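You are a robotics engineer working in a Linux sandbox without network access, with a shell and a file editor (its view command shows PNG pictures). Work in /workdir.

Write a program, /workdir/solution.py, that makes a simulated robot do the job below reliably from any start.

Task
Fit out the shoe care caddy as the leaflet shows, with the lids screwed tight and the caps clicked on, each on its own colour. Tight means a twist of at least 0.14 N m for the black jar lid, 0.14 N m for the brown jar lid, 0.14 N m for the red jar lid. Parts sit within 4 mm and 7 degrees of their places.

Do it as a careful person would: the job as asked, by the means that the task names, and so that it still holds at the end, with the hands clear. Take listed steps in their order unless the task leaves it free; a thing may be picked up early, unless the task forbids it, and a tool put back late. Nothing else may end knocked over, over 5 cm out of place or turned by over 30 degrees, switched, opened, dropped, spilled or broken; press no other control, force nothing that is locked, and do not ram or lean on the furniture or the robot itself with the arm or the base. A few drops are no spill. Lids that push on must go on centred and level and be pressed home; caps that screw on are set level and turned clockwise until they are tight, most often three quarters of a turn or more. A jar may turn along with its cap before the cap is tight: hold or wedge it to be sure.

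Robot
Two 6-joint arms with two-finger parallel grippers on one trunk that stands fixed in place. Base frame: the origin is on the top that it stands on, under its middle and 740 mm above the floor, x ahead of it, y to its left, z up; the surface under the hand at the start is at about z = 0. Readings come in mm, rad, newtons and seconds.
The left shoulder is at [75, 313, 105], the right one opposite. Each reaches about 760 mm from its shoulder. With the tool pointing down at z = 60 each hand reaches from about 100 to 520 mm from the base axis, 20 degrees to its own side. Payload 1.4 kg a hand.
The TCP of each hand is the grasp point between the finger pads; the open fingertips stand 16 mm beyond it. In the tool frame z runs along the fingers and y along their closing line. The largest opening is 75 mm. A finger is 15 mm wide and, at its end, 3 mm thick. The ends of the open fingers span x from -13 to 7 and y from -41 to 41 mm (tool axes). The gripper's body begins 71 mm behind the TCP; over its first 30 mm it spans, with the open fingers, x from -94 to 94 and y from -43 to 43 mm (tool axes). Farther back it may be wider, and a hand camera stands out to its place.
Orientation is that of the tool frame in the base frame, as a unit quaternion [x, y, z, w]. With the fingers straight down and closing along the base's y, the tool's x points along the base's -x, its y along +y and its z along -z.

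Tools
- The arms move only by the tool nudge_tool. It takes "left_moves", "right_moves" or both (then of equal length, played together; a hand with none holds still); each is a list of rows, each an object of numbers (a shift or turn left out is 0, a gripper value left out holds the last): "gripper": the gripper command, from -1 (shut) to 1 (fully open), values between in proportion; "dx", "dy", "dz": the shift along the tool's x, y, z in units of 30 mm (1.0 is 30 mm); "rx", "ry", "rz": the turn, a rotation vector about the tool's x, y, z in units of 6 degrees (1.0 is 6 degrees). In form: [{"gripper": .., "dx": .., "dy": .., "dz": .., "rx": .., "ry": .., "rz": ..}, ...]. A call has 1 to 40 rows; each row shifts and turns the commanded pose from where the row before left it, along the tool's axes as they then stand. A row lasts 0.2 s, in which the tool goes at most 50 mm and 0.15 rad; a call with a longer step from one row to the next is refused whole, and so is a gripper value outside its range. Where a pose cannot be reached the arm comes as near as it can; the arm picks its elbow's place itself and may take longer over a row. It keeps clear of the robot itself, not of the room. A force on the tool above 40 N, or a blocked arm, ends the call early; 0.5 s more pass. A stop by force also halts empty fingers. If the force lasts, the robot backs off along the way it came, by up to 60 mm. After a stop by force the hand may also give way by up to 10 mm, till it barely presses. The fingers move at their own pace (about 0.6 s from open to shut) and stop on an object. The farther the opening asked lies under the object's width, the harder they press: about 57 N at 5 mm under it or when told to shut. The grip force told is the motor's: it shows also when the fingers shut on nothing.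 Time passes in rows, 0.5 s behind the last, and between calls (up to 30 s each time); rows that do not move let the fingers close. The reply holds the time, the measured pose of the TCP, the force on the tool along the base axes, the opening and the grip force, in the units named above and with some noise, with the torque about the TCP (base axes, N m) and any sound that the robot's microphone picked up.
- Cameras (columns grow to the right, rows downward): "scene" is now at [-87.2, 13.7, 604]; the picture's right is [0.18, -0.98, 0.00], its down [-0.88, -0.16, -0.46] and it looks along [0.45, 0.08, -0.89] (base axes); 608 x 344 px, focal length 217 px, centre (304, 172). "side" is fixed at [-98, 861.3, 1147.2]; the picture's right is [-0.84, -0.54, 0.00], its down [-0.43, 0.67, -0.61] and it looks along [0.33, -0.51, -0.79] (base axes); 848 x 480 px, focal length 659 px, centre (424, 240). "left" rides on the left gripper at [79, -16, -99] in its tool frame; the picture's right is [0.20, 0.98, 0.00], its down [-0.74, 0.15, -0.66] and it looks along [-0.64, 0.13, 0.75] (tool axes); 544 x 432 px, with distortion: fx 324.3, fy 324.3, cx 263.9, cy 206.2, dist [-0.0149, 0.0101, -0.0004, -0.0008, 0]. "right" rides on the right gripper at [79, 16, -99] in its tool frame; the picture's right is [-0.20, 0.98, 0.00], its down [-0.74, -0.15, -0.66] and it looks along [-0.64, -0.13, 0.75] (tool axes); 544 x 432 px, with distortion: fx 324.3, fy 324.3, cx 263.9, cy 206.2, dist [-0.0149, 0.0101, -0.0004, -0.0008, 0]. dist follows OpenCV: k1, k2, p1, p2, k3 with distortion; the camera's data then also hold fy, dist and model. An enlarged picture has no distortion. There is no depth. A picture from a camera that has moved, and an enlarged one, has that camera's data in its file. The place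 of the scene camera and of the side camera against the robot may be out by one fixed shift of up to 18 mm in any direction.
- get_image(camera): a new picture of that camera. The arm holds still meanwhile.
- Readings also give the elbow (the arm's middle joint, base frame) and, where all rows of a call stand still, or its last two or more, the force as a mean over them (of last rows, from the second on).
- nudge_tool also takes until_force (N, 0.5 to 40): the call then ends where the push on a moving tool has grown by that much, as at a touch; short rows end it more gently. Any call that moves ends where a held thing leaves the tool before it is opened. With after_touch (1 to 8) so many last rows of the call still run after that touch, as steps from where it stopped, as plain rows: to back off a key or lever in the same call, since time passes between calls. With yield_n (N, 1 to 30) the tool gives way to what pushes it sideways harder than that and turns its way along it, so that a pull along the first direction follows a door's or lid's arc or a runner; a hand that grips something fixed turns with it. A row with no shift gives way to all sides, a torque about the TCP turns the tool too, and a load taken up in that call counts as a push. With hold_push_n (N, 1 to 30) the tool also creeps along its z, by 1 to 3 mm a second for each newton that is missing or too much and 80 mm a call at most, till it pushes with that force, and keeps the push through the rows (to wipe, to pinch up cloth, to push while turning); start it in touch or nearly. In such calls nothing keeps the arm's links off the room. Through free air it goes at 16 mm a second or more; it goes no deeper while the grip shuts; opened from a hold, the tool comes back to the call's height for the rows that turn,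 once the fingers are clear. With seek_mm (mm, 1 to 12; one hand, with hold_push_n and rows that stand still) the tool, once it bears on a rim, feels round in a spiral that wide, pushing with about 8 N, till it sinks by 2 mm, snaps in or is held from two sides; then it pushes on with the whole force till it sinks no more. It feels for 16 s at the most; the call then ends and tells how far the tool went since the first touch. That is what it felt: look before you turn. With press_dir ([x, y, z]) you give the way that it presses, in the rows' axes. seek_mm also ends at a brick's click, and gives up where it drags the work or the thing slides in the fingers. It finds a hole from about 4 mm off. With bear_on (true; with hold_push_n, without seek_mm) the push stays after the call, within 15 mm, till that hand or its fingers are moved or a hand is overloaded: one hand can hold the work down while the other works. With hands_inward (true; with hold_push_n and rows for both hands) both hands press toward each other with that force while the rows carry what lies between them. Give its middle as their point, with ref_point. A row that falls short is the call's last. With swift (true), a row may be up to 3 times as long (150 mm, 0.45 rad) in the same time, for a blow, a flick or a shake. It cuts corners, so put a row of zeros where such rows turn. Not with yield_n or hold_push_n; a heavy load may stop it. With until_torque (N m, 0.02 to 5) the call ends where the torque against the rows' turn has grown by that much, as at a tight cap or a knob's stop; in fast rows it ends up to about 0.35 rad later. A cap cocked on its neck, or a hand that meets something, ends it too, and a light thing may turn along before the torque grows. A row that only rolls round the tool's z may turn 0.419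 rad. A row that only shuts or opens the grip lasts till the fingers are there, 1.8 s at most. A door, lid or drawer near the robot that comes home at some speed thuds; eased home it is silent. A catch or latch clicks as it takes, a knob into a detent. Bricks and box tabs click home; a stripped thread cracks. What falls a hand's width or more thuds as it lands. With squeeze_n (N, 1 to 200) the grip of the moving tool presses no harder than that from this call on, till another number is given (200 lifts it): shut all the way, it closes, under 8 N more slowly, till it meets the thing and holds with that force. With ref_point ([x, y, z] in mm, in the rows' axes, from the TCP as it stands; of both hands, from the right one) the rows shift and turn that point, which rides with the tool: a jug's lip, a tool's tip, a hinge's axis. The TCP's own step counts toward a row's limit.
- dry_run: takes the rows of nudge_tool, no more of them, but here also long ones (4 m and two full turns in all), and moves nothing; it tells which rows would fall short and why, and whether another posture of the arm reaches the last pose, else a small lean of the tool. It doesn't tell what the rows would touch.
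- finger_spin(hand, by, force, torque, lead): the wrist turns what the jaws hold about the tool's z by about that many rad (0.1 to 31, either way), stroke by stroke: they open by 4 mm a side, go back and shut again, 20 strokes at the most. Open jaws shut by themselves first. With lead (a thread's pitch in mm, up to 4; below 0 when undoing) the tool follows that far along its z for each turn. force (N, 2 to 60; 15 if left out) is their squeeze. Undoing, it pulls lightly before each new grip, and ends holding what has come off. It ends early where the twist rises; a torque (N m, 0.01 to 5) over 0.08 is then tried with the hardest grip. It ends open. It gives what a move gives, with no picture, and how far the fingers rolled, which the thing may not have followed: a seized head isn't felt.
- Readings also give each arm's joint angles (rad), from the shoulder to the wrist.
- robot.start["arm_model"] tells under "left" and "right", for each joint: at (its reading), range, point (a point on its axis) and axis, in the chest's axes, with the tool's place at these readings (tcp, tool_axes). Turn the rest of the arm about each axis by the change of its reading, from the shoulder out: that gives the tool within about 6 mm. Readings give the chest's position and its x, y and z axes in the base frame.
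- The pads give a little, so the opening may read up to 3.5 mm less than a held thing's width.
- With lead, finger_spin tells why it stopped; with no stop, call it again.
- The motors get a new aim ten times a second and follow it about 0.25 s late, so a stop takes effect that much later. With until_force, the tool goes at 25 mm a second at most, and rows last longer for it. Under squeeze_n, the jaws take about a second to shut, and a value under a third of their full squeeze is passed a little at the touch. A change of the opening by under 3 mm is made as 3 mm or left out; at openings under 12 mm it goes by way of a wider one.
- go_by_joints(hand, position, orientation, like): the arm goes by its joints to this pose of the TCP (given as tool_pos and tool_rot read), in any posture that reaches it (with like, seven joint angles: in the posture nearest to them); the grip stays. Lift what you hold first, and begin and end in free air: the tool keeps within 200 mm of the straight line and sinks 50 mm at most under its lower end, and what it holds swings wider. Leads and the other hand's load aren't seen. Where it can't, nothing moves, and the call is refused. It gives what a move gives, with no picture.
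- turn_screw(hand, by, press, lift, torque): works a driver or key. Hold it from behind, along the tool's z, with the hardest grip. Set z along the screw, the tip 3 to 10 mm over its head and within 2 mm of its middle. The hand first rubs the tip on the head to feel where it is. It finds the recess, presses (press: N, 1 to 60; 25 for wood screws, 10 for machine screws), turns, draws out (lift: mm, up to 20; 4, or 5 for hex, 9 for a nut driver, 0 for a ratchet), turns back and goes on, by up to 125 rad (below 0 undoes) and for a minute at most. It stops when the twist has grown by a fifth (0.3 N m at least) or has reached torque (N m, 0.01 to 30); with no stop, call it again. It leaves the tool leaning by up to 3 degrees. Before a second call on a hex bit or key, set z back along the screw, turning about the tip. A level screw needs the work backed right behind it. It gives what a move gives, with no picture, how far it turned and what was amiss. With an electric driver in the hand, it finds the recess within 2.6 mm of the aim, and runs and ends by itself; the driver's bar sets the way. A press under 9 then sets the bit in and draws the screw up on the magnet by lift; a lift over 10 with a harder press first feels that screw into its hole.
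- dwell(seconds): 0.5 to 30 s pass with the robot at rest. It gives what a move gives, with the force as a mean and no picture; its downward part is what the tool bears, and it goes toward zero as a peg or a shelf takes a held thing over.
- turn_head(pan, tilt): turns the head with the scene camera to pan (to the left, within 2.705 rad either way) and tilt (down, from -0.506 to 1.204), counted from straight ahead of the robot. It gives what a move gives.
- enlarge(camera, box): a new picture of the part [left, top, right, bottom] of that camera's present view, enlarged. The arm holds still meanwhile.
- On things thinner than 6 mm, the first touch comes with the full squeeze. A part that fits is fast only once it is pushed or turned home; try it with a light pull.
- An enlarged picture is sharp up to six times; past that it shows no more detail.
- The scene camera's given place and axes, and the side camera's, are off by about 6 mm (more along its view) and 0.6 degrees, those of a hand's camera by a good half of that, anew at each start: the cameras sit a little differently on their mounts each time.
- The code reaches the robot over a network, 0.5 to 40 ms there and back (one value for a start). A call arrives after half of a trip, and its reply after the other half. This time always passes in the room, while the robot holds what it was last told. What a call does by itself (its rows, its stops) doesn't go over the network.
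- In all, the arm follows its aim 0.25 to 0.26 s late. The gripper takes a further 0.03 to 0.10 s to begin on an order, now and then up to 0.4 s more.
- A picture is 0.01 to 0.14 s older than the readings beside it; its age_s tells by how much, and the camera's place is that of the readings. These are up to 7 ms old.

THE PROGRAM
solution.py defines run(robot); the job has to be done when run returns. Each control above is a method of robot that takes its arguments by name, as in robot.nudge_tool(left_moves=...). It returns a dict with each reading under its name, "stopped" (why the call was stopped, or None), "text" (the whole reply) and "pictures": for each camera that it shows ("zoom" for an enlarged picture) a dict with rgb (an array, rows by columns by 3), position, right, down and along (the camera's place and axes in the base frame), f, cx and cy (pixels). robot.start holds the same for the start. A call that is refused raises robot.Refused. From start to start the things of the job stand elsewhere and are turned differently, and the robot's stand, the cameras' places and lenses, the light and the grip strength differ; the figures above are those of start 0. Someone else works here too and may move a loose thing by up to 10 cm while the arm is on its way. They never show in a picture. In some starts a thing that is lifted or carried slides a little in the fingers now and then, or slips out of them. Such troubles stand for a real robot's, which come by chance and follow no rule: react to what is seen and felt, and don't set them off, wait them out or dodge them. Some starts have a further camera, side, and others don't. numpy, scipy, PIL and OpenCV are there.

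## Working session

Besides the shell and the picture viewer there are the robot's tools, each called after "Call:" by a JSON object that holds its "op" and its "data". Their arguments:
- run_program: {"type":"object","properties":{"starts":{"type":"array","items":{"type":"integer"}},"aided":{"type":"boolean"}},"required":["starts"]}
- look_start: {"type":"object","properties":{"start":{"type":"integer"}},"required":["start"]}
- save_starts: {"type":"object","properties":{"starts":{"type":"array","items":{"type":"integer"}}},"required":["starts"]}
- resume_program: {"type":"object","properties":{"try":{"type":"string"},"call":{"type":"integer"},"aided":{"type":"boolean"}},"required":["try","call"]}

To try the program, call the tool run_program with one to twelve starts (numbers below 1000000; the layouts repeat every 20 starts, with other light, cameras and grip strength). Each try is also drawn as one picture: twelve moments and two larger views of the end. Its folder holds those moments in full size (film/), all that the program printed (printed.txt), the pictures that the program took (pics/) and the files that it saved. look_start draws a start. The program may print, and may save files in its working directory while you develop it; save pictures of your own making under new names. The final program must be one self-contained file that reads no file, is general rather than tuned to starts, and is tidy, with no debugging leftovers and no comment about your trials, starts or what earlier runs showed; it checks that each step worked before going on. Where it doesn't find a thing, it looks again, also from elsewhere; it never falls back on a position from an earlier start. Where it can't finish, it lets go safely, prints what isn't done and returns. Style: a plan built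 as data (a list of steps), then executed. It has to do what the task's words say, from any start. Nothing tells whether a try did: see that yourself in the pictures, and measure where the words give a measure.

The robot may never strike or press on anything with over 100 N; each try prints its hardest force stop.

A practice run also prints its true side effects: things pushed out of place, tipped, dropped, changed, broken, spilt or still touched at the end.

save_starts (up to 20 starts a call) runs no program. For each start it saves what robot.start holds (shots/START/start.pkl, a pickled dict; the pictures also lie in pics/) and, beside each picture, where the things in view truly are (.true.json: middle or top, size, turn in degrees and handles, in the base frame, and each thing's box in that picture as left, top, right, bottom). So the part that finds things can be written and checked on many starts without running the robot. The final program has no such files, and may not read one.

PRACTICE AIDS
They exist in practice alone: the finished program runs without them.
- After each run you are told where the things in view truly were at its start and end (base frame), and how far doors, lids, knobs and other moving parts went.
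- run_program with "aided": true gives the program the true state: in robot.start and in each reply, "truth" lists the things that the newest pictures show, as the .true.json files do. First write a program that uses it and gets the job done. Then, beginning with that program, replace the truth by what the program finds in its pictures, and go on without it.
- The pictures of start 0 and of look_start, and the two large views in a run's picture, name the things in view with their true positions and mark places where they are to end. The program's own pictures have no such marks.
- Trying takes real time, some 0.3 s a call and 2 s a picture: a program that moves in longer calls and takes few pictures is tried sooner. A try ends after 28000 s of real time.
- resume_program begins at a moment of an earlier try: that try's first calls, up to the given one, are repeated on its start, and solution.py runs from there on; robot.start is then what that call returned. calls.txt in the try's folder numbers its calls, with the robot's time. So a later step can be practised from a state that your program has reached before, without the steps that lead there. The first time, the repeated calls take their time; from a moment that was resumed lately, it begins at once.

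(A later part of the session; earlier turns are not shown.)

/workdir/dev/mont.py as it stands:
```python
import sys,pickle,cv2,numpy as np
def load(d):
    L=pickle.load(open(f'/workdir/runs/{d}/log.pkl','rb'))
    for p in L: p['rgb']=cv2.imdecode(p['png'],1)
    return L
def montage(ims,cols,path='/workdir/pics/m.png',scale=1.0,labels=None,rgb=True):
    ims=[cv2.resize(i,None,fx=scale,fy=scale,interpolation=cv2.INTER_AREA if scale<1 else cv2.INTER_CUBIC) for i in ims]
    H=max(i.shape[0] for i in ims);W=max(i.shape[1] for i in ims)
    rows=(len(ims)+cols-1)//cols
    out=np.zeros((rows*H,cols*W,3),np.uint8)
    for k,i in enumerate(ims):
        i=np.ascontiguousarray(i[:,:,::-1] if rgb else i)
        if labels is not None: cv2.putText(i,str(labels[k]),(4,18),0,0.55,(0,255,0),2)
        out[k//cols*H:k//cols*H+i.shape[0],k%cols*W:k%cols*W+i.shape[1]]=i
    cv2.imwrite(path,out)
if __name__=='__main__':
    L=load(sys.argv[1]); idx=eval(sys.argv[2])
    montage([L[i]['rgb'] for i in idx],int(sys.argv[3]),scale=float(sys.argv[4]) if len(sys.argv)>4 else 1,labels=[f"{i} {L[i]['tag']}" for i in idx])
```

```bash
cd /workdir/dev; python vv.py 027 "[68,-68]" 2 3 "(160,120,380,330)"; cat vision.py
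```

```text
from solid import *
from copy import copy
from dataclasses import dataclass, replace

# ------------------------------------------------------------------ vision


class View:
    """A picture without distortion, with the pose of its camera."""

    def __init__(self, picture, frame=None):
        rgb = np.ascontiguousarray(picture["rgb"])
        self.f, self.centre = picture["f"], np.array([picture["cx"], picture["cy"]]) - 0.5
        if picture.get("dist") is not None:
            lens, plain = (np.array([[self.f, 0, self.centre[0]], [0, fy, self.centre[1]], [0, 0, 1]])
                           for fy in (picture.get("fy") or self.f, self.f))
            maps = cv2.initUndistortRectifyMap(lens, np.array(picture["dist"], float), None, plain,
                                               rgb.shape[1::-1], cv2.CV_32FC1)
            rgb = cv2.remap(rgb, *maps, cv2.INTER_CUBIC, borderMode=cv2.BORDER_REPLICATE)
        self.rgb, self.size = rgb, np.array(rgb.shape[1::-1])
        self.soft = cv2.GaussianBlur(rgb.astype(np.float32), (0, 0), 0.7)
        self.told = pose(picture["position"], Rotation.from_matrix(
            np.array([picture["right"], picture["down"], picture["along"]]).T).as_matrix())
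        self.frame = self.told if frame is None else frame

    def shrunk(self, factor):
        """The same view with fewer pixels."""
        view = copy(self)
        view.soft = cv2.resize(cv2.GaussianBlur(self.soft, (0, 0), 0.45 * factor), None, fx=1 / factor, fy=1 / factor)
        view.f, view.centre = self.f / factor, (self.centre + 0.5) / factor - 0.5
        view.size = np.array(view.soft.shape[1::-1])
        return view

    def project(self, points):
        local = apply(inv(self.frame), points)
        return self.centre + self.f * local[..., :2] / np.maximum(local[..., 2:], 1.0)

    def rays(self, pixels):
        flat = (np.asarray(pixels, float) - self.centre) / self.f
        return unit(np.concatenate([flat, np.ones_like(flat[..., :1])], -1)) @ self.frame[:3, :3].T

    def on_level(self, pixels, z):
        rays = self.rays(pixels)
        return self.frame[:3, 3] + rays * (z - self.frame[2, 3]) / rays[..., 2:]

    def inside(self, pixels, margin=3):
        return ((pixels >= margin) & (pixels <= self.size - 1 - margin)).all(-1)

    def sample(self, pixels, image=None):
        flat = np.asarray(pixels, np.float32).reshape(-1, 2)
        padded = np.zeros(((len(flat) // 1024 + 1) * 1024, 2), np.float32)
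        padded[:len(flat)] = flat
        out = cv2.remap(self.soft if image is None else image, padded.reshape(-1, 1024, 2), None,
                        cv2.INTER_LINEAR, borderMode=cv2.BORDER_REPLICATE)
        return out.reshape(len(padded), -1)[:len(flat)].reshape(np.shape(pixels)[:-1] + (3,))


def expected_edges(view, shape, frame, others):
    """The edges of a body that the view should show: points and tangents in the
    body's frame, the change of tone across them, and a mark: 1 where that may run
    either way, as in a shadow, and 2 where it may also be missing."""
    eye = view.frame[:3, 3]
    points, tangents = shape.edges(apply(inv(frame), eye))
    world = apply(frame, points)
    pixels = view.project(world)
    along = view.project(world + tangents @ frame[:3, :3].T) - pixels
    reach = np.linalg.norm(world - eye, axis=1)
    sine = np.linalg.norm(along, axis=1) * reach / view.f
    keep = view.inside(pixels) & (sine > 0.2)
    if not keep.any():
        return points[keep], tangents[keep], points[keep], np.zeros(0, int)
    points, tangents, pixels, reach, sine = points[keep], tangents[keep], pixels[keep], reach[keep], sine[keep]
    normal = unit(along[keep]) @ [[0, 1], [-1, 0]]
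    count = len(points)
    bodies, rays = [(shape, frame), *others], view.rays(np.vstack([pixels - 0.3 * normal, pixels + 0.3 * normal]))
    depth, colour, owner = trace(bodies, eye, rays)
    shaded = np.array([body.glossy for body, _ in bodies] + [False])[owner] & (eye[2] + depth * rays[:, 2] < 42)
    depth, colour, owner = depth.reshape(2, count), colour.reshape(2, count, 3), owner.reshape(2, count)
    grazing = (tangents[:, 2] == 1) & (len(shape.tubes) > 0)
    slop = 2.0 + np.sqrt(reach / view.f) * np.where(grazing, 4.0 / sine, 1.6)
    keep = ((owner == 0) & (np.abs(depth - reach) < slop + 3)).any(0) & (depth > reach - slop).all(0)
    change = tone(colour[1]) - tone(colour[0])
    either = np.maximum(2 * ((owner == 0).all(0) & shape.glossy), (shaded.reshape(2, count) & (owner > 0)).any(0))
    keep &= np.linalg.norm(change, axis=1) > 0.11
    return points[keep], tangents[keep], change[keep], either[keep]


def outline(view, shape, frame, others, riders=()):
    """As expected_edges, with those of the riders: shapes and their poses in the body.
    Only their lower edges count, since tall things may lean."""
    carried = [(rider, frame @ local) for rider, local in riders]
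    found = [expected_edges(view, shape, frame, carried + others)]
    for k, (rider, local) in enumerate(riders):
        points, tangents, change, either = expected_edges(
            view, *carried[k], [(shape, frame), *carried[:k], *carried[k + 1:], *others])
        low = apply(local, points)[:, 2] < 60
        found.append((apply(local, points[low]), tangents[low] @ local[:3, :3].T, change[low], either[low]))
    return tuple(map(np.concatenate, zip(*found)))


def tone(colours):
    """Colours on a scale in which a change of hue counts more than one of light."""
    logs = np.log(colours + 25.0)
    return (logs - 0.5 * logs.mean(-1, keepdims=True)).astype(np.float32)


def agreement(change, expected, either):
    """Near 1 where a change of tone runs as expected, 0 where it doesn't."""
    along = np.einsum("...i,...i->...", change, unit(expected).astype(np.float32))
    along = np.maximum(along, -along * (either > 0))
    return along ** 3 / (np.einsum("...i,...i->...", change, change) + 1e-8) ** 1.5


def edge_strength(view, pixels, normal, expected, either, reach):
    """How much each edge looks as expected at offsets from -reach to reach across it,
    in grey levels and as a quality from 0 to 1."""
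    offsets = np.arange(-reach - 1, reach + 1.01, 0.5)
    line = pixels[:, None] + offsets[:, None] * normal[:, None]
    side = normal[:, None] @ [[0, 1.2], [-1.2, 0]]
    profile = (view.sample(line) + view.sample(line + side) + view.sample(line - side)) / 3
    tones = tone(profile)
    change = tones[:, 4:] - tones[:, :-4]
    gate = agreement(change, expected[:, None], either[:, None]) * view.inside(line[:, 2:-2], 1)
    quality = np.tanh(gate * np.linalg.norm(change, axis=-1) / faintest(expected)[:, None])
    return offsets[2:-2], np.linalg.norm(profile[:, 4:] - profile[:, :-4], axis=-1) * gate, quality


def faintest(expected):
    """The change of tone at which an edge begins to count fully."""
    return 0.025 + 0.22 * np.linalg.norm(expected, axis=-1)


def nudged(frame, twist):
    """The frame shifted and turned by a twist given in its own axes."""
    return frame @ pose(twist[:3], expm(twist[3:]))


def twist_of(frame, other):
    step = inv(frame) @ other
    return np.r_[step[:3, 3], logm(step)]


def adjoint(frame):
    """Turns a twist in a frame's own axes into the same motion in its parent's axes."""
    out = np.kron(np.eye(2), frame[:3, :3])
    out[:3, 3:] = np.cross(frame[:3, 3], frame[:3, :3].T).T
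    return out


def edge_geometry(view, frame, points, tangents):
    """Pixels and normals of edge points, and how they move with the body's twist."""
    relative = inv(view.frame) @ frame
    local = apply(relative, points)
    depth = np.maximum(local[:, 2:], 1.0)
    pixels = view.centre + view.f * local[:, :2] / depth
    ahead = tangents @ relative[:3, :3].T
    normal = unit(ahead[:, :2] - local[:, :2] / depth * ahead[:, 2:]) @ [[0, 1], [-1, 0]]
    push = view.f / depth * np.c_[normal, -(normal * local[:, :2] / depth).sum(1)] @ relative[:3, :3]
    return pixels, normal, np.c_[push, np.cross(points, push)]


def find_edges(view, frame, edges, reach):
    """Offset (px) from each expected edge to the best match near it, with its quality."""
    points, tangents, expected, either = edges
    pixels, normal, jacobian = edge_geometry(view, frame, points, tangents)
    offsets, match, quality = edge_strength(view, pixels, normal, expected, either, reach)
    peak = np.zeros(match.shape, bool)
    peak[:, 1:-1] = (match[:, 1:-1] >= match[:, :-2]) & (match[:, 1:-1] > match[:, 2:])
    quality = quality * peak
    best = np.clip((quality * np.exp(-0.7 * (offsets / reach) ** 2)).argmax(1), 1, len(offsets) - 2)
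    row = np.arange(len(points))
    a, b, c = match[row, best - 1], match[row, best], match[row, best + 1]
    found = offsets[best] + 0.25 * np.clip((a - c) / np.minimum(a - 2 * b + c, -1e-6), -1, 1)
    return found, np.where(quality[row, best] > 0.25, quality[row, best], 0.0), jacobian


@dataclass
class Fit:
    """A body's pose as fitted in one view."""
    frame: np.ndarray
    information: np.ndarray
    share: float = 0.0  # of the expected edges that were found
    count: int = 0  # of the expected edges
    merit: float = 0.0  # the share, less a toll for lying far from the prior
    trust: float = 0.0
    good: bool = False


def align(view, edges_at, frame, prior, spread, reaches):
    """Fit a body's pose to its edges, which edges_at gives for a pose.
    spread is the covariance of its twist from the prior."""
    stiffness = np.linalg.inv(spread)
    information, share, edges, moved = np.zeros((6, 6)), 0.0, None, FAR
    for reach in reaches:
        if moved > 1.5:
            edges, moved = edges_at(frame), 0.0
        if len(edges[0]) < 8:
            return Fit(frame, np.zeros((6, 6)))
        found, quality, jacobian = find_edges(view, frame, edges, reach)
        offset, step = twist_of(frame, prior), np.zeros(6)
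        for scale in (0.6 * reach, 0.4 * reach, 0.25 * reach, 0.25 * reach):
            weight = quality / (1 + ((found - jacobian @ step) / scale) ** 2) ** 2
            weight /= (0.4 + 0.15 * reach) ** 2
            information = jacobian.T @ (weight[:, None] * jacobian)
            step = np.linalg.solve(information + stiffness, jacobian.T @ (weight * found) + stiffness @ offset)
        frame = nudged(frame, step)
        moved += np.abs(jacobian @ step).mean()
        hit = (quality > 0) & (np.abs(found - jacobian @ step) < 1.2)
        share = float(hit.sum() / max(np.sum(hit | (edges[3] < 2)), 1))
    offset = twist_of(frame, prior)
    return Fit(frame, information, share, len(edges[0]), share - 0.007 * max(offset @ stiffness @ offset - 8, 0))


def slide(view, frame, edges, spread, count):
    """The best few poses from a coarse scan that shifts and bends the body's image."""
    points, tangents, expected, either = (e[::max(1, len(edges[0]) // 200)] for e in edges)
    pixels = view.project(apply(frame, points))
    flow = np.stack([view.project(apply(nudged(frame, 1e-3 * e), points)) - pixels for e in np.eye(6)], -1) * 1e3
    motion = flow.mean(0)
    cover = motion @ spread @ motion.T + np.eye(2)
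    gain = spread @ motion.T @ np.linalg.inv(cover)
    root = np.linalg.cholesky(spread - gain @ motion @ spread + 1e-12 * np.eye(6))
    _, sizes, ways = np.linalg.svd((flow - motion).reshape(-1, 6) @ root / np.sqrt(len(points)), full_matrices=False)
    turns = min(3, int(sizes[0] / 2.5))
    radius = min(3.0 * np.sqrt(np.linalg.eigvalsh(cover)[-1]), 100.0)
    pitch = max(1.5, radius / 18)
    line = np.arange(-int(radius / pitch) - 1, int(radius / pitch) + 2) * pitch
    shifts = np.stack(np.meshgrid(line, line), -1)
    cost = 0.004 * np.einsum("abi,ij,abj->ab", shifts, np.linalg.inv(cover), shifts)
    image = tone(cv2.GaussianBlur(view.soft, (0, 0), 0.45 * pitch))
    found = []
    for sigmas in np.linspace(-2.2, 2.2, 2 * turns + 1) * (turns > 0):
        bent = nudged(frame, sigmas * root @ ways[0])
        pixels, normal, _ = edge_geometry(view, bent, points, tangents)
        spots = (pixels + shifts[:, :, None]).astype(np.float32)
        half = (0.8 * pitch * normal).astype(np.float32)
        change = view.sample(spots + half, image) - view.sample(spots - half, image)
        match = agreement(change, expected, either) * np.sqrt(np.einsum("abki,abki->abk", change, change))
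        score = np.tanh(match / faintest(expected)).mean(-1) - cost - 0.004 * sigmas ** 2
        found += [(score[a, b], bent, shifts[a, b])
                  for a, b in np.argwhere(score >= cv2.dilate(score, np.ones((3, 3))))]
    found.sort(key=lambda entry: -entry[0])
    return [nudged(bent, gain @ shift) for _, bent, shift in found[:count]]


def shake(view, frame, edges, spread, reach):
    """The pose nearby that puts most expected edges on real ones, by random search."""
    points, tangents, expected, either = (e[::max(1, len(edges[0]) // 400)] for e in edges)
    pixels, normal, jacobian = edge_geometry(view, frame, points, tangents)
    offsets, _, match = edge_strength(view, pixels, normal, expected, either, reach)
    match = match.astype(np.float32)
    stiffness = np.linalg.inv(spread)
    cover = np.linalg.inv(stiffness + jacobian.T @ jacobian / len(points) / (0.25 * reach) ** 2)
    mean, random = np.zeros(6), np.random.default_rng(0)
    for blur in (3.0, 2.5, 2.0, 1.5, 1.0, 1.0):
        table = np.pad(cv2.GaussianBlur(match, (15, 1), blur), ((0, 0), (1, 1)))
        twists = mean + random.standard_normal((400, 6)) @ np.linalg.cholesky(cover).T
        column = np.clip(np.rint((twists @ jacobian.T - offsets[0]) * 2) + 1, 0, len(offsets) + 1)
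        score = table[np.arange(len(points)), column.astype(int)].mean(1)
        score -= 0.002 * np.einsum("ki,ij,kj->k", twists, stiffness, twists)
        best = twists[np.argsort(-score)[:30]]
        mean, cover = best.mean(0), 0.75 * np.cov(best.T) + 0.2 * cover
    return nudged(frame, mean)


def search(view, edges_at, frame, spread):
    """Like align, for a body that may be far from where it is expected."""
    edges, best = edges_at(frame), Fit(frame, np.zeros((6, 6)))
    for start in slide(view, frame, edges, spread, 3) if len(edges[0]) >= 8 else []:
        fit = align(view, edges_at, shake(view, start, edges, spread, 12), frame, spread, (5, 4, 3, 2, 2))
        best = max(best, fit, key=lambda entry: entry.merit)
        if best.merit > 0.8:
            break
    return best


def likeness(colours, colour):
    """Near 1 where a colour could be the given one in more or less light, or more vivid."""
    expected = np.log(np.asarray(colour, np.float32) + 25.0)
    ratio, tint = np.log(colours + 25.0) - expected, expected - expected.mean(-1, keepdims=True)
    shade = ratio.mean(-1, keepdims=True)
    vivid = np.clip((ratio * tint).sum(-1, keepdims=True) / ((tint * tint).sum(-1, keepdims=True) + 1e-6), 0, 0.3)
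    return np.exp(-0.5 * (shade[..., 0] / 0.42) ** 2 - 0.5 * ((ratio - shade - vivid * tint) ** 2).sum(-1) / 0.17 ** 2)


def balance(view, bodies):
    """Take the camera's exposure and colour cast out of the view."""
    pixels = np.random.default_rng(0).uniform(0, 1, (500, 2)) * view.size
    expected = trace(bodies, view.frame[:3, 3], view.rays(pixels))[1]
    seen, gain = view.sample(pixels), np.ones(3)
    for _ in range(2):
        good = likeness(seen * gain, expected) > 0.15
        if good.sum() > 40:
            gain = np.clip(np.median((expected[good] + 5) / (seen[good] + 5), axis=0), 0.65, 1.7)
    view.soft = view.soft * gain.astype(np.float32)


def surface(view, shape, frame, others, count):
    """Points that the body covers in the view and points just beside it, each
    with the body's colour there and a mark (1 on it, -1 beside it)."""
    eye = view.frame[:3, 3]
    corners = view.project(apply(frame, np.vstack(shape.corners)))
    hull = cv2.contourArea(cv2.convexHull(corners.astype(np.float32)))
    pitch = np.sqrt(min(hull, 4 * view.size.prod()) / count) + 0.1
    low = np.maximum(corners.min(0), -view.size) - 2 * pitch
    high = np.minimum(corners.max(0), 2 * view.size) + 2 * pitch
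    grid = np.stack(np.meshgrid(np.arange(low[0], high[0], pitch), np.arange(low[1], high[1], pitch)), -1)
    rays = view.rays(grid.reshape(-1, 2))
    depth, colour, owner = trace([(shape, frame), *others], eye, rays, flat=True)
    on = (owner == 0).reshape(grid.shape[:2])
    if not on.any():
        return np.zeros((0, 3)), np.zeros((0, 3)), np.zeros(0)
    away, nearest = distance_transform_edt(~on, return_indices=True)
    source = np.ravel_multi_index(nearest, on.shape).ravel()
    keep = (away.ravel() < 1.5) & (depth > depth[source] - 12) & np.isfinite(colour[source, 0])
    points = apply(inv(frame), eye + rays * depth[source, None])
    return points[keep], colour[source][keep], np.where(on.ravel(), 1, -1)[keep]


def silhouette(view, shape, frame):
    mask = np.zeros(view.size[::-1], np.uint8)
    for corners in shape.corners:
        if apply(inv(view.frame) @ frame, corners)[:, 2].min() > 5:
            cv2.fillConvexPoly(mask, cv2.convexHull(np.rint(view.project(apply(frame, corners))).astype(np.int32)), 1)
    return mask > 0


def scan(view, shape, frames, rivals, radius, pitch, count=6):
    """Slide a body over the table from each of the given poses, as far as radius, and
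    give the poses in which its colours fit best.  Rivals are bodies already known."""
    line = np.arange(-int(radius / pitch), int(radius / pitch) + 1) * pitch
    shifts = np.stack(np.meshgrid(line, line, [0.0]), -1).reshape(-1, 3)
    palette = shape.palette
    maps = np.array([likeness(view.soft, colour) for colour in palette], np.float32)
    for rival, frame in rivals:
        alike = ~(likeness(rival.colours.reshape(-1, 1, 3), palette) < 0.4).all(0)
        if alike.any():
            maps[alike] *= np.where(silhouette(view, rival, frame), 0.3, 1).astype(np.float32)
    maps = np.pad([maps, np.maximum(maps - likeness(view.soft, TABLE_COLOUR), 0)], ((0, 0), (0, 0), (1, 1), (1, 1)),
                  constant_values=0.25)
    moves = (shifts @ view.frame[:3, :3]).astype(np.float32)
    found = []
    for frame in frames:
        points, colours, marks = surface(view, shape, frame, [], 130)
        if (marks > 0).sum() < 8 or (marks < 0).sum() < 4:
            continue
        which = np.abs(colours[:, None] - palette).sum(-1).argmin(1)
        local = apply(inv(view.frame) @ frame, points).astype(np.float32)

        def fit(rows, picks):
            moved = local[picks] + moves[rows, None]
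            pixels = view.centre + 1.5 + view.f * moved[..., :2] / np.maximum(moved[..., 2:], 1.0)
            u, v = np.clip(pixels, 0, view.size + 1).astype(int).transpose(2, 0, 1)
            return maps[(marks[picks] < 0) * 1, which[picks], v, u].mean(1)

        on, beside = np.nonzero(marks > 0)[0], np.nonzero(marks < 0)[0]
        score = fit(slice(None), on[::len(on) // 8])
        rows = np.nonzero(score > max(0.15, 0.4 * score.max()))[0]
        score = np.zeros(len(shifts), np.float32)
        groups = [on[which[on] == colour] for colour in np.unique(which[on])]
        score[rows] = np.exp(sum(len(group) / len(on) * np.log(fit(rows, group) + 0.02) for group in groups))
        score[rows] *= 1 - 0.9 * fit(rows, beside)
        peaks = (score >= cv2.dilate(score.reshape(len(line), -1), np.ones((5, 5))).ravel()) & (score > 0.08)
        found += [(float(score[k]), shifted(frame, shifts[k])) for k in np.nonzero(peaks)[0]]
    return [frame for _, frame in sorted(found, key=lambda entry: -entry[0])[:count]]


def colour_fit(view, shape, frame, others):
    """How well a body's colours are found on it and not beside it (0 to 1)."""
    points, colours, marks = surface(view, shape, frame, others, 300)
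    pixels = view.project(apply(frame, points))
    seen, inside = view.sample(pixels), view.inside(pixels)
    fit = likeness(seen, colours)
    on, beside = fit[inside & (marks > 0)], np.maximum(fit - likeness(seen, TABLE_COLOUR), 0)[inside & (marks < 0)]
    if len(on) < 4 or len(beside) < 4:
        return 0.0
    return float(np.sqrt(on).mean() * (1 - 0.7 * beside.mean()))
```

View /workdir/pics/m.png

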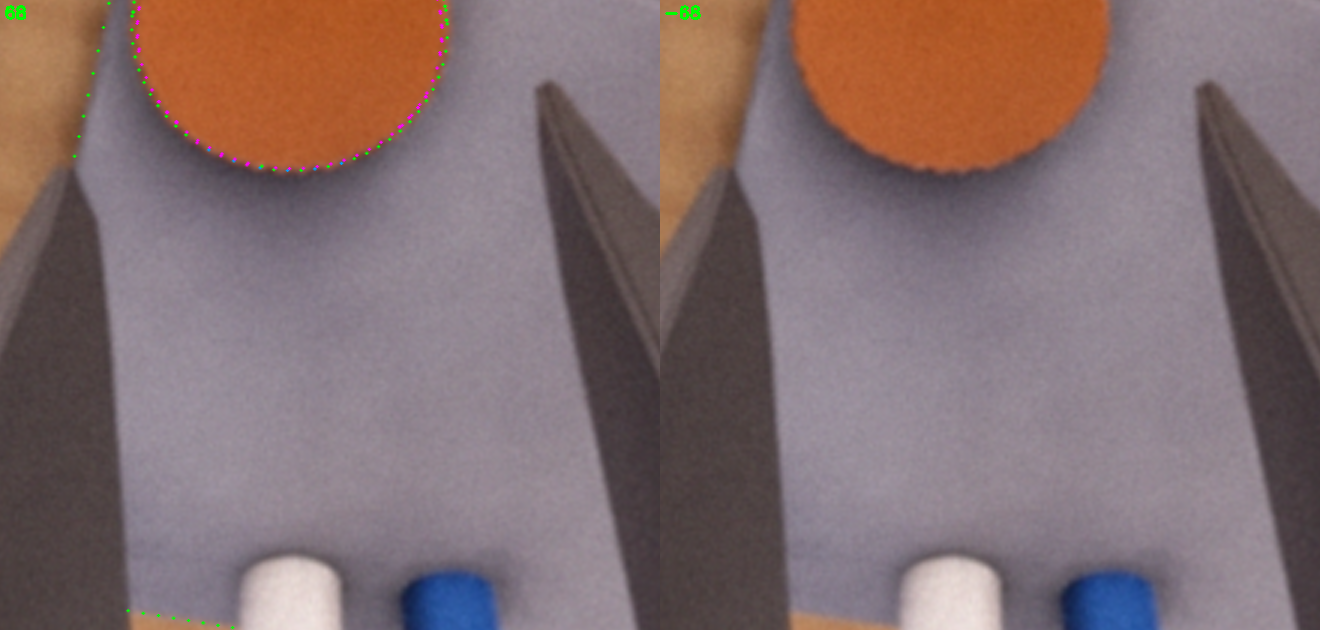

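```bash
cd /workdir/dev; python vv.py 027 "[68,-68]" 2 4 "(180,60,330,200)"; cat models.py; cat dbg.py
```

```text
from vision import *
from functools import lru_cache

# ------------------------------------------------------------------ models
# Sizes in mm.  Each thing's frame is at the middle of its underside.

PAINT = {"red": ((198, 48, 55), (142, 26, 27)), "brown": ((166, 89, 42), (130, 64, 27)),
         "black": ((48, 45, 48), (30, 25, 25)), "white": ((228, 218, 212), (212, 202, 192)),
         "blue": ((47, 86, 149), (29, 64, 123))}
WALNUT, WALNUT_FLOOR = ((130, 82, 58), (78, 42, 26)), ((80, 46, 31), (80, 46, 31))
BEECH, BRISTLE = ((232, 210, 158), (182, 141, 88)), ((231, 211, 159), (168, 134, 94))
BRASS, AMBER = ((220, 185, 80), (62, 28, 6)), ((225, 182, 85), (218, 150, 30))
FELT, SPONGE = ((122, 115, 117), (90, 85, 87)), ((98, 89, 81), (80, 73, 68))
HOLDER, CHOCK = ((205, 155, 95), (145, 98, 55)), ((140, 86, 44), (95, 55, 26))
TUB, PAPER = ((228, 218, 205), (205, 194, 182)), ((228, 218, 210), (228, 218, 210))
DARK = ((50, 46, 46), (50, 46, 46))
ANY = (np.nan,) * 3
BOTH = (-1, 1)
FLOOR, RIM, MAT_TOP = 8.0, 50.0, 8.0


def socket(x, y, z0, z1, colour):
    """The four walls of a slot for the shoe horn."""
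    return ([(box(x - 15.9, x + 15.9, y + s * 4.3, y + s * 6.65, z0, z1), colour) for s in BOTH]
            + [(box(x + s * 13.5, x + s * 15.9, y - 4.3, y + 4.3, z0, z1), colour) for s in BOTH])


def caddy_shape():
    x, y = 142.3, 87.3
    blocks = [(box(-x, x, -y, y, 0, FLOOR), WALNUT_FLOOR), *socket(20, 49, FLOOR, 36.3, WALNUT)]
    for s in BOTH:
        blocks += [(box(-150, 150, s * y, s * 95, 0, RIM), WALNUT), (box(s * x, s * 150, -y, y, 0, RIM), WALNUT)]
        for t in BOTH:
            blocks.append((box(s * x, s * (x - 5), t * 3.5, t * 8, FLOOR, 48.7), WALNUT))
            blocks += [(box(u * 47.5 + t * 3.5, u * 47.5 + t * 7.8, s * y, s * (y - 5), FLOOR, 48.7), WALNUT)
                       for u in BOTH]
    tubes = [(x, -45, 25.6, 29.8, FLOOR, 17.6, WALNUT) for x in (-95, 0, 95)]
    tubes += [(x, 49, 8.2, 12.2, FLOOR, 37.6, BRASS) for x in (-117, -22, 73)]
    tubes += [(x, 49, 15.5, 19.4, FLOOR, 25.6, WALNUT) for x in (-76, 114)]
    return Shape(blocks, tubes, step=3)


def rack_shape():
    blocks = [(box(-145, 145, -215, 24.5, 0, MAT_TOP), FELT), *socket(100, -177, MAT_TOP, 36.3, HOLDER)]
    blocks += [(box(s * 64.4, s * 80, y + t * 3.5, y + t * 8.1, MAT_TOP, 21.6), CHOCK)
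               for s in BOTH for t in BOTH for y in (0, -55, -110)]
    return Shape(blocks, [(x, -177, 9.9, 12.2, MAT_TOP, 38.2, HOLDER) for x in (35, -35, -105)])


def mat_shape():
    return Shape([(box(-120.5, 120.5, -120, 120, 0, MAT_TOP), FELT)], step=5)


def tub_shape(a, b, height, cloth_height, cloth):
    levels = ((7, 0), (0, height))
    walls = [[(t * (a - c), s * (b - c - w), z) for t in BOTH for c, z in levels for w in (0, 6)] for s in BOTH]
    walls += [[(s * (a - c - w), t * (b - c - 6), z) for t in BOTH for c, z in levels for w in (0, 6)] for s in BOTH]
    heap = box(35 - a, a - 35, 20 - b, b - 20, 0, cloth_height)
    return Shape([(wall, TUB) for wall in walls], step=5,
                 vague=[(heap, (cloth, cloth)), (box(7 - a, a - 7, 7 - b, b - 7, 0, 4), (TUB[1], TUB[1]))])


def leaflet_shape():
    foot, rest = ([(0.553 * z + d, y, z) for z in span for y in (-212, 212) for d in (0, 4)]
                  for span in ((0, 60), (60, 266)))
    return Shape([(foot, PAPER)], step=5, vague=[(rest, ANY)])


def divider_shape():
    blocks = [box(-86, -3.7, -3, 3, 0, 42), box(3.7, 86, -3, 3, 0, 42), box(-3.7, 3.7, -3, 3, 0, 21)]
    return Shape([(block, BEECH) for block in blocks], step=3, glossy=True)


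def mirrored(outline):
    return [(s * x, z) for x, z in outline for s in BOTH]


def panel_shape():
    blocks = [box(-43.9, 43.9, -3, 3, 0, 42), plate(mirrored([(111, 42), (92.5, 70)]), 6),
              plate(mirrored([(75.2, 96), (62, 116)]), 6)]
    for s in BOTH:
        blocks += [box(s * 51.1, s * 141, -3, 3, 0, 42), box(s * 43.9, s * 51.1, -3, 3, 21.5, 42),
                   plate([(s * 42.5, 70), (s * 42.5, 96), (s * 75.2, 96), (s * 92.5, 70)], 6)]
        for z, t in ((70, 1), (96, -1)):
            blocks += [plate([(s * 42.5, z), (s * (42.5 - a), z + t * b), (s * 39.8, z + t * 2.7)], 6)
                       for a, b in ((8, 0), (0, 8))]
    return Shape([(block, BEECH) for block in blocks], glossy=True)


def horn_shape():
    outlines = [(11, 0), (11, 40)], [(11, 40), (17.7, 92), (15, 105), (7, 112)]
    return Shape([(plate(mirrored(outline), 4), AMBER) for outline in outlines], step=2.5, glossy=True)


def turned(*sections):
    return Shape(tubes=[(0, 0, *section) for section in sections], step=2.5)


def dauber_shape(paint):
    return turned((0, 7.65, 0, 82, paint), (0, 12, 82, 94, paint), (0, 12.2, 94, 103, BRISTLE),
                  (0, 13.1, 103, 112, BRISTLE))


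def jar_shape(paint):
    return turned((0, 22, 0, 0.8, ANY), (0, 25, 0.8, 8, paint), (0, 25, 8, 28, ANY), (0, 25, 28, 33.2, (paint[1], paint[1])),
                  (19.3, 22.2, 33.2, 46, PAINT["white"]), (0, 19.3, 33.2, 46, paint))


def lid_shape(paint):
    side = (paint[1], paint[1])
    return turned((22.8, 26, 0, 13, side), (0, 26, 13, 14.3, side), (0, 25.05, 14.3, 15, paint))


def bottle_shape(paint):
    paint = (paint[1], paint[1])
    return turned((0, 15, 1.2, 37, paint), (0, 15, 37, 56, ANY), (0, 15, 56, 73, paint),
                  (0, 11.6, 73, 85.5, paint), (0, 9.8, 85.5, 93, SPONGE), (0, 12, 0, 1.2, ANY))


def cap_shape(paint):
    return turned((12, 14.9, 0, 22, paint), (0, 14.9, 22, 24, paint))


# A finger's sections from the tip back: z, x from, x to, inner face, outer face.
FINGER = np.array([(15.6, -5.5, 6.0, 0.0, 3.2), (-6.4, -27.7, 5.4, 1.2, 7.0), (-28.4, -46.8, 4.9, 2.5, 16.1),
                   (-48.4, -70.0, 4.3, 3.6, 25.0), (-62.4, -90.0, 3.9, 4.3, 25.0)])


@lru_cache(maxsize=None)
def gripper_shape(opening):
    blocks = [([(x, s * (opening / 2 + y), z) for z, *span in FINGER[k:k + 2] for x in span[:2] for y in span[2:]], DARK)
              for k in range(len(FINGER) - 1) for s in BOTH]
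    body = [(box(-92, 4, -66, 66, -90, -57), DARK), (box(-76, -12, -32, 32, -200, -90), DARK)]
    body.append((box(-12, 85, -18, 18, -150, -112), DARK))
    return Shape(blocks, step=2.5, vague=body)


LINKS = [Shape(vague=[(box(-45, 45, -48, 48, -40, length + 40), ANY)]) for length in (UPPER, FORE, WRIST)]
import sys; sys.path.insert(0,'/workdir/dev')
from mont import *
from vision import *
np.set_printoptions(precision=2,suppress=True,linewidth=170)
def overlay(view,bodies,draw=None,scale=2,reach=2,crop=None):
    im=cv2.resize(view.rgb,None,fx=scale,fy=scale,interpolation=cv2.INTER_CUBIC)
    for k,(s,f) in enumerate(bodies):
        if draw is not None and k not in draw: continue
        e=expected_edges(view,s,f,bodies[:k]+bodies[k+1:])
        if len(e[0])==0: continue
        px=view.project(apply(f,e[0])); found,q,_=find_edges(view,f,e,reach)
        for p,ff,qq in zip(px,found,q):
            c=(0,255,0) if qq>0 and abs(ff)<1.2 else (0,160,255) if qq>0 else (255,0,255)
            cv2.circle(im,tuple(np.round(((p+0.5)*scale-0.5)*16).astype(int)),16,c,-1,cv2.LINE_AA,4)
    if crop is not None: im=im[int(crop[1]*scale):int(crop[3]*scale),int(crop[0]*scale):int(crop[2]*scale)]
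    return im
def render(view,bodies,k=2):
    u,v=np.meshgrid(np.arange(0,view.size[0],k),np.arange(0,view.size[1],k))
    r=view.rays(np.c_[u.ravel(),v.ravel()]); out=[]
    for i in range(0,len(r),8000): out.append(trace(bodies,view.frame[:3,3],r[i:i+8000])[1])
    return np.vstack(out).reshape(u.shape+(3,)).clip(0,255).astype(np.uint8)
def tthings(t):
    t=t['things'] if isinstance(t,dict) else t
    out={}
    for x in t: out[x['name']+('2' if x['name'] in out else '')]=x
    return out
def ortho(view,frame,z,x0,x1,y0,y1,res=4):
    X,Y=np.meshgrid(np.arange(x0,x1,1/res),np.arange(y1,y0,-1/res))
    P=apply(frame,np.c_[X.ravel(),Y.ravel(),np.full(X.size,z)])
    return view.sample(view.project(P),view.rgb.astype(np.float32)).reshape(X.shape+(3,)).astype(np.uint8)
```

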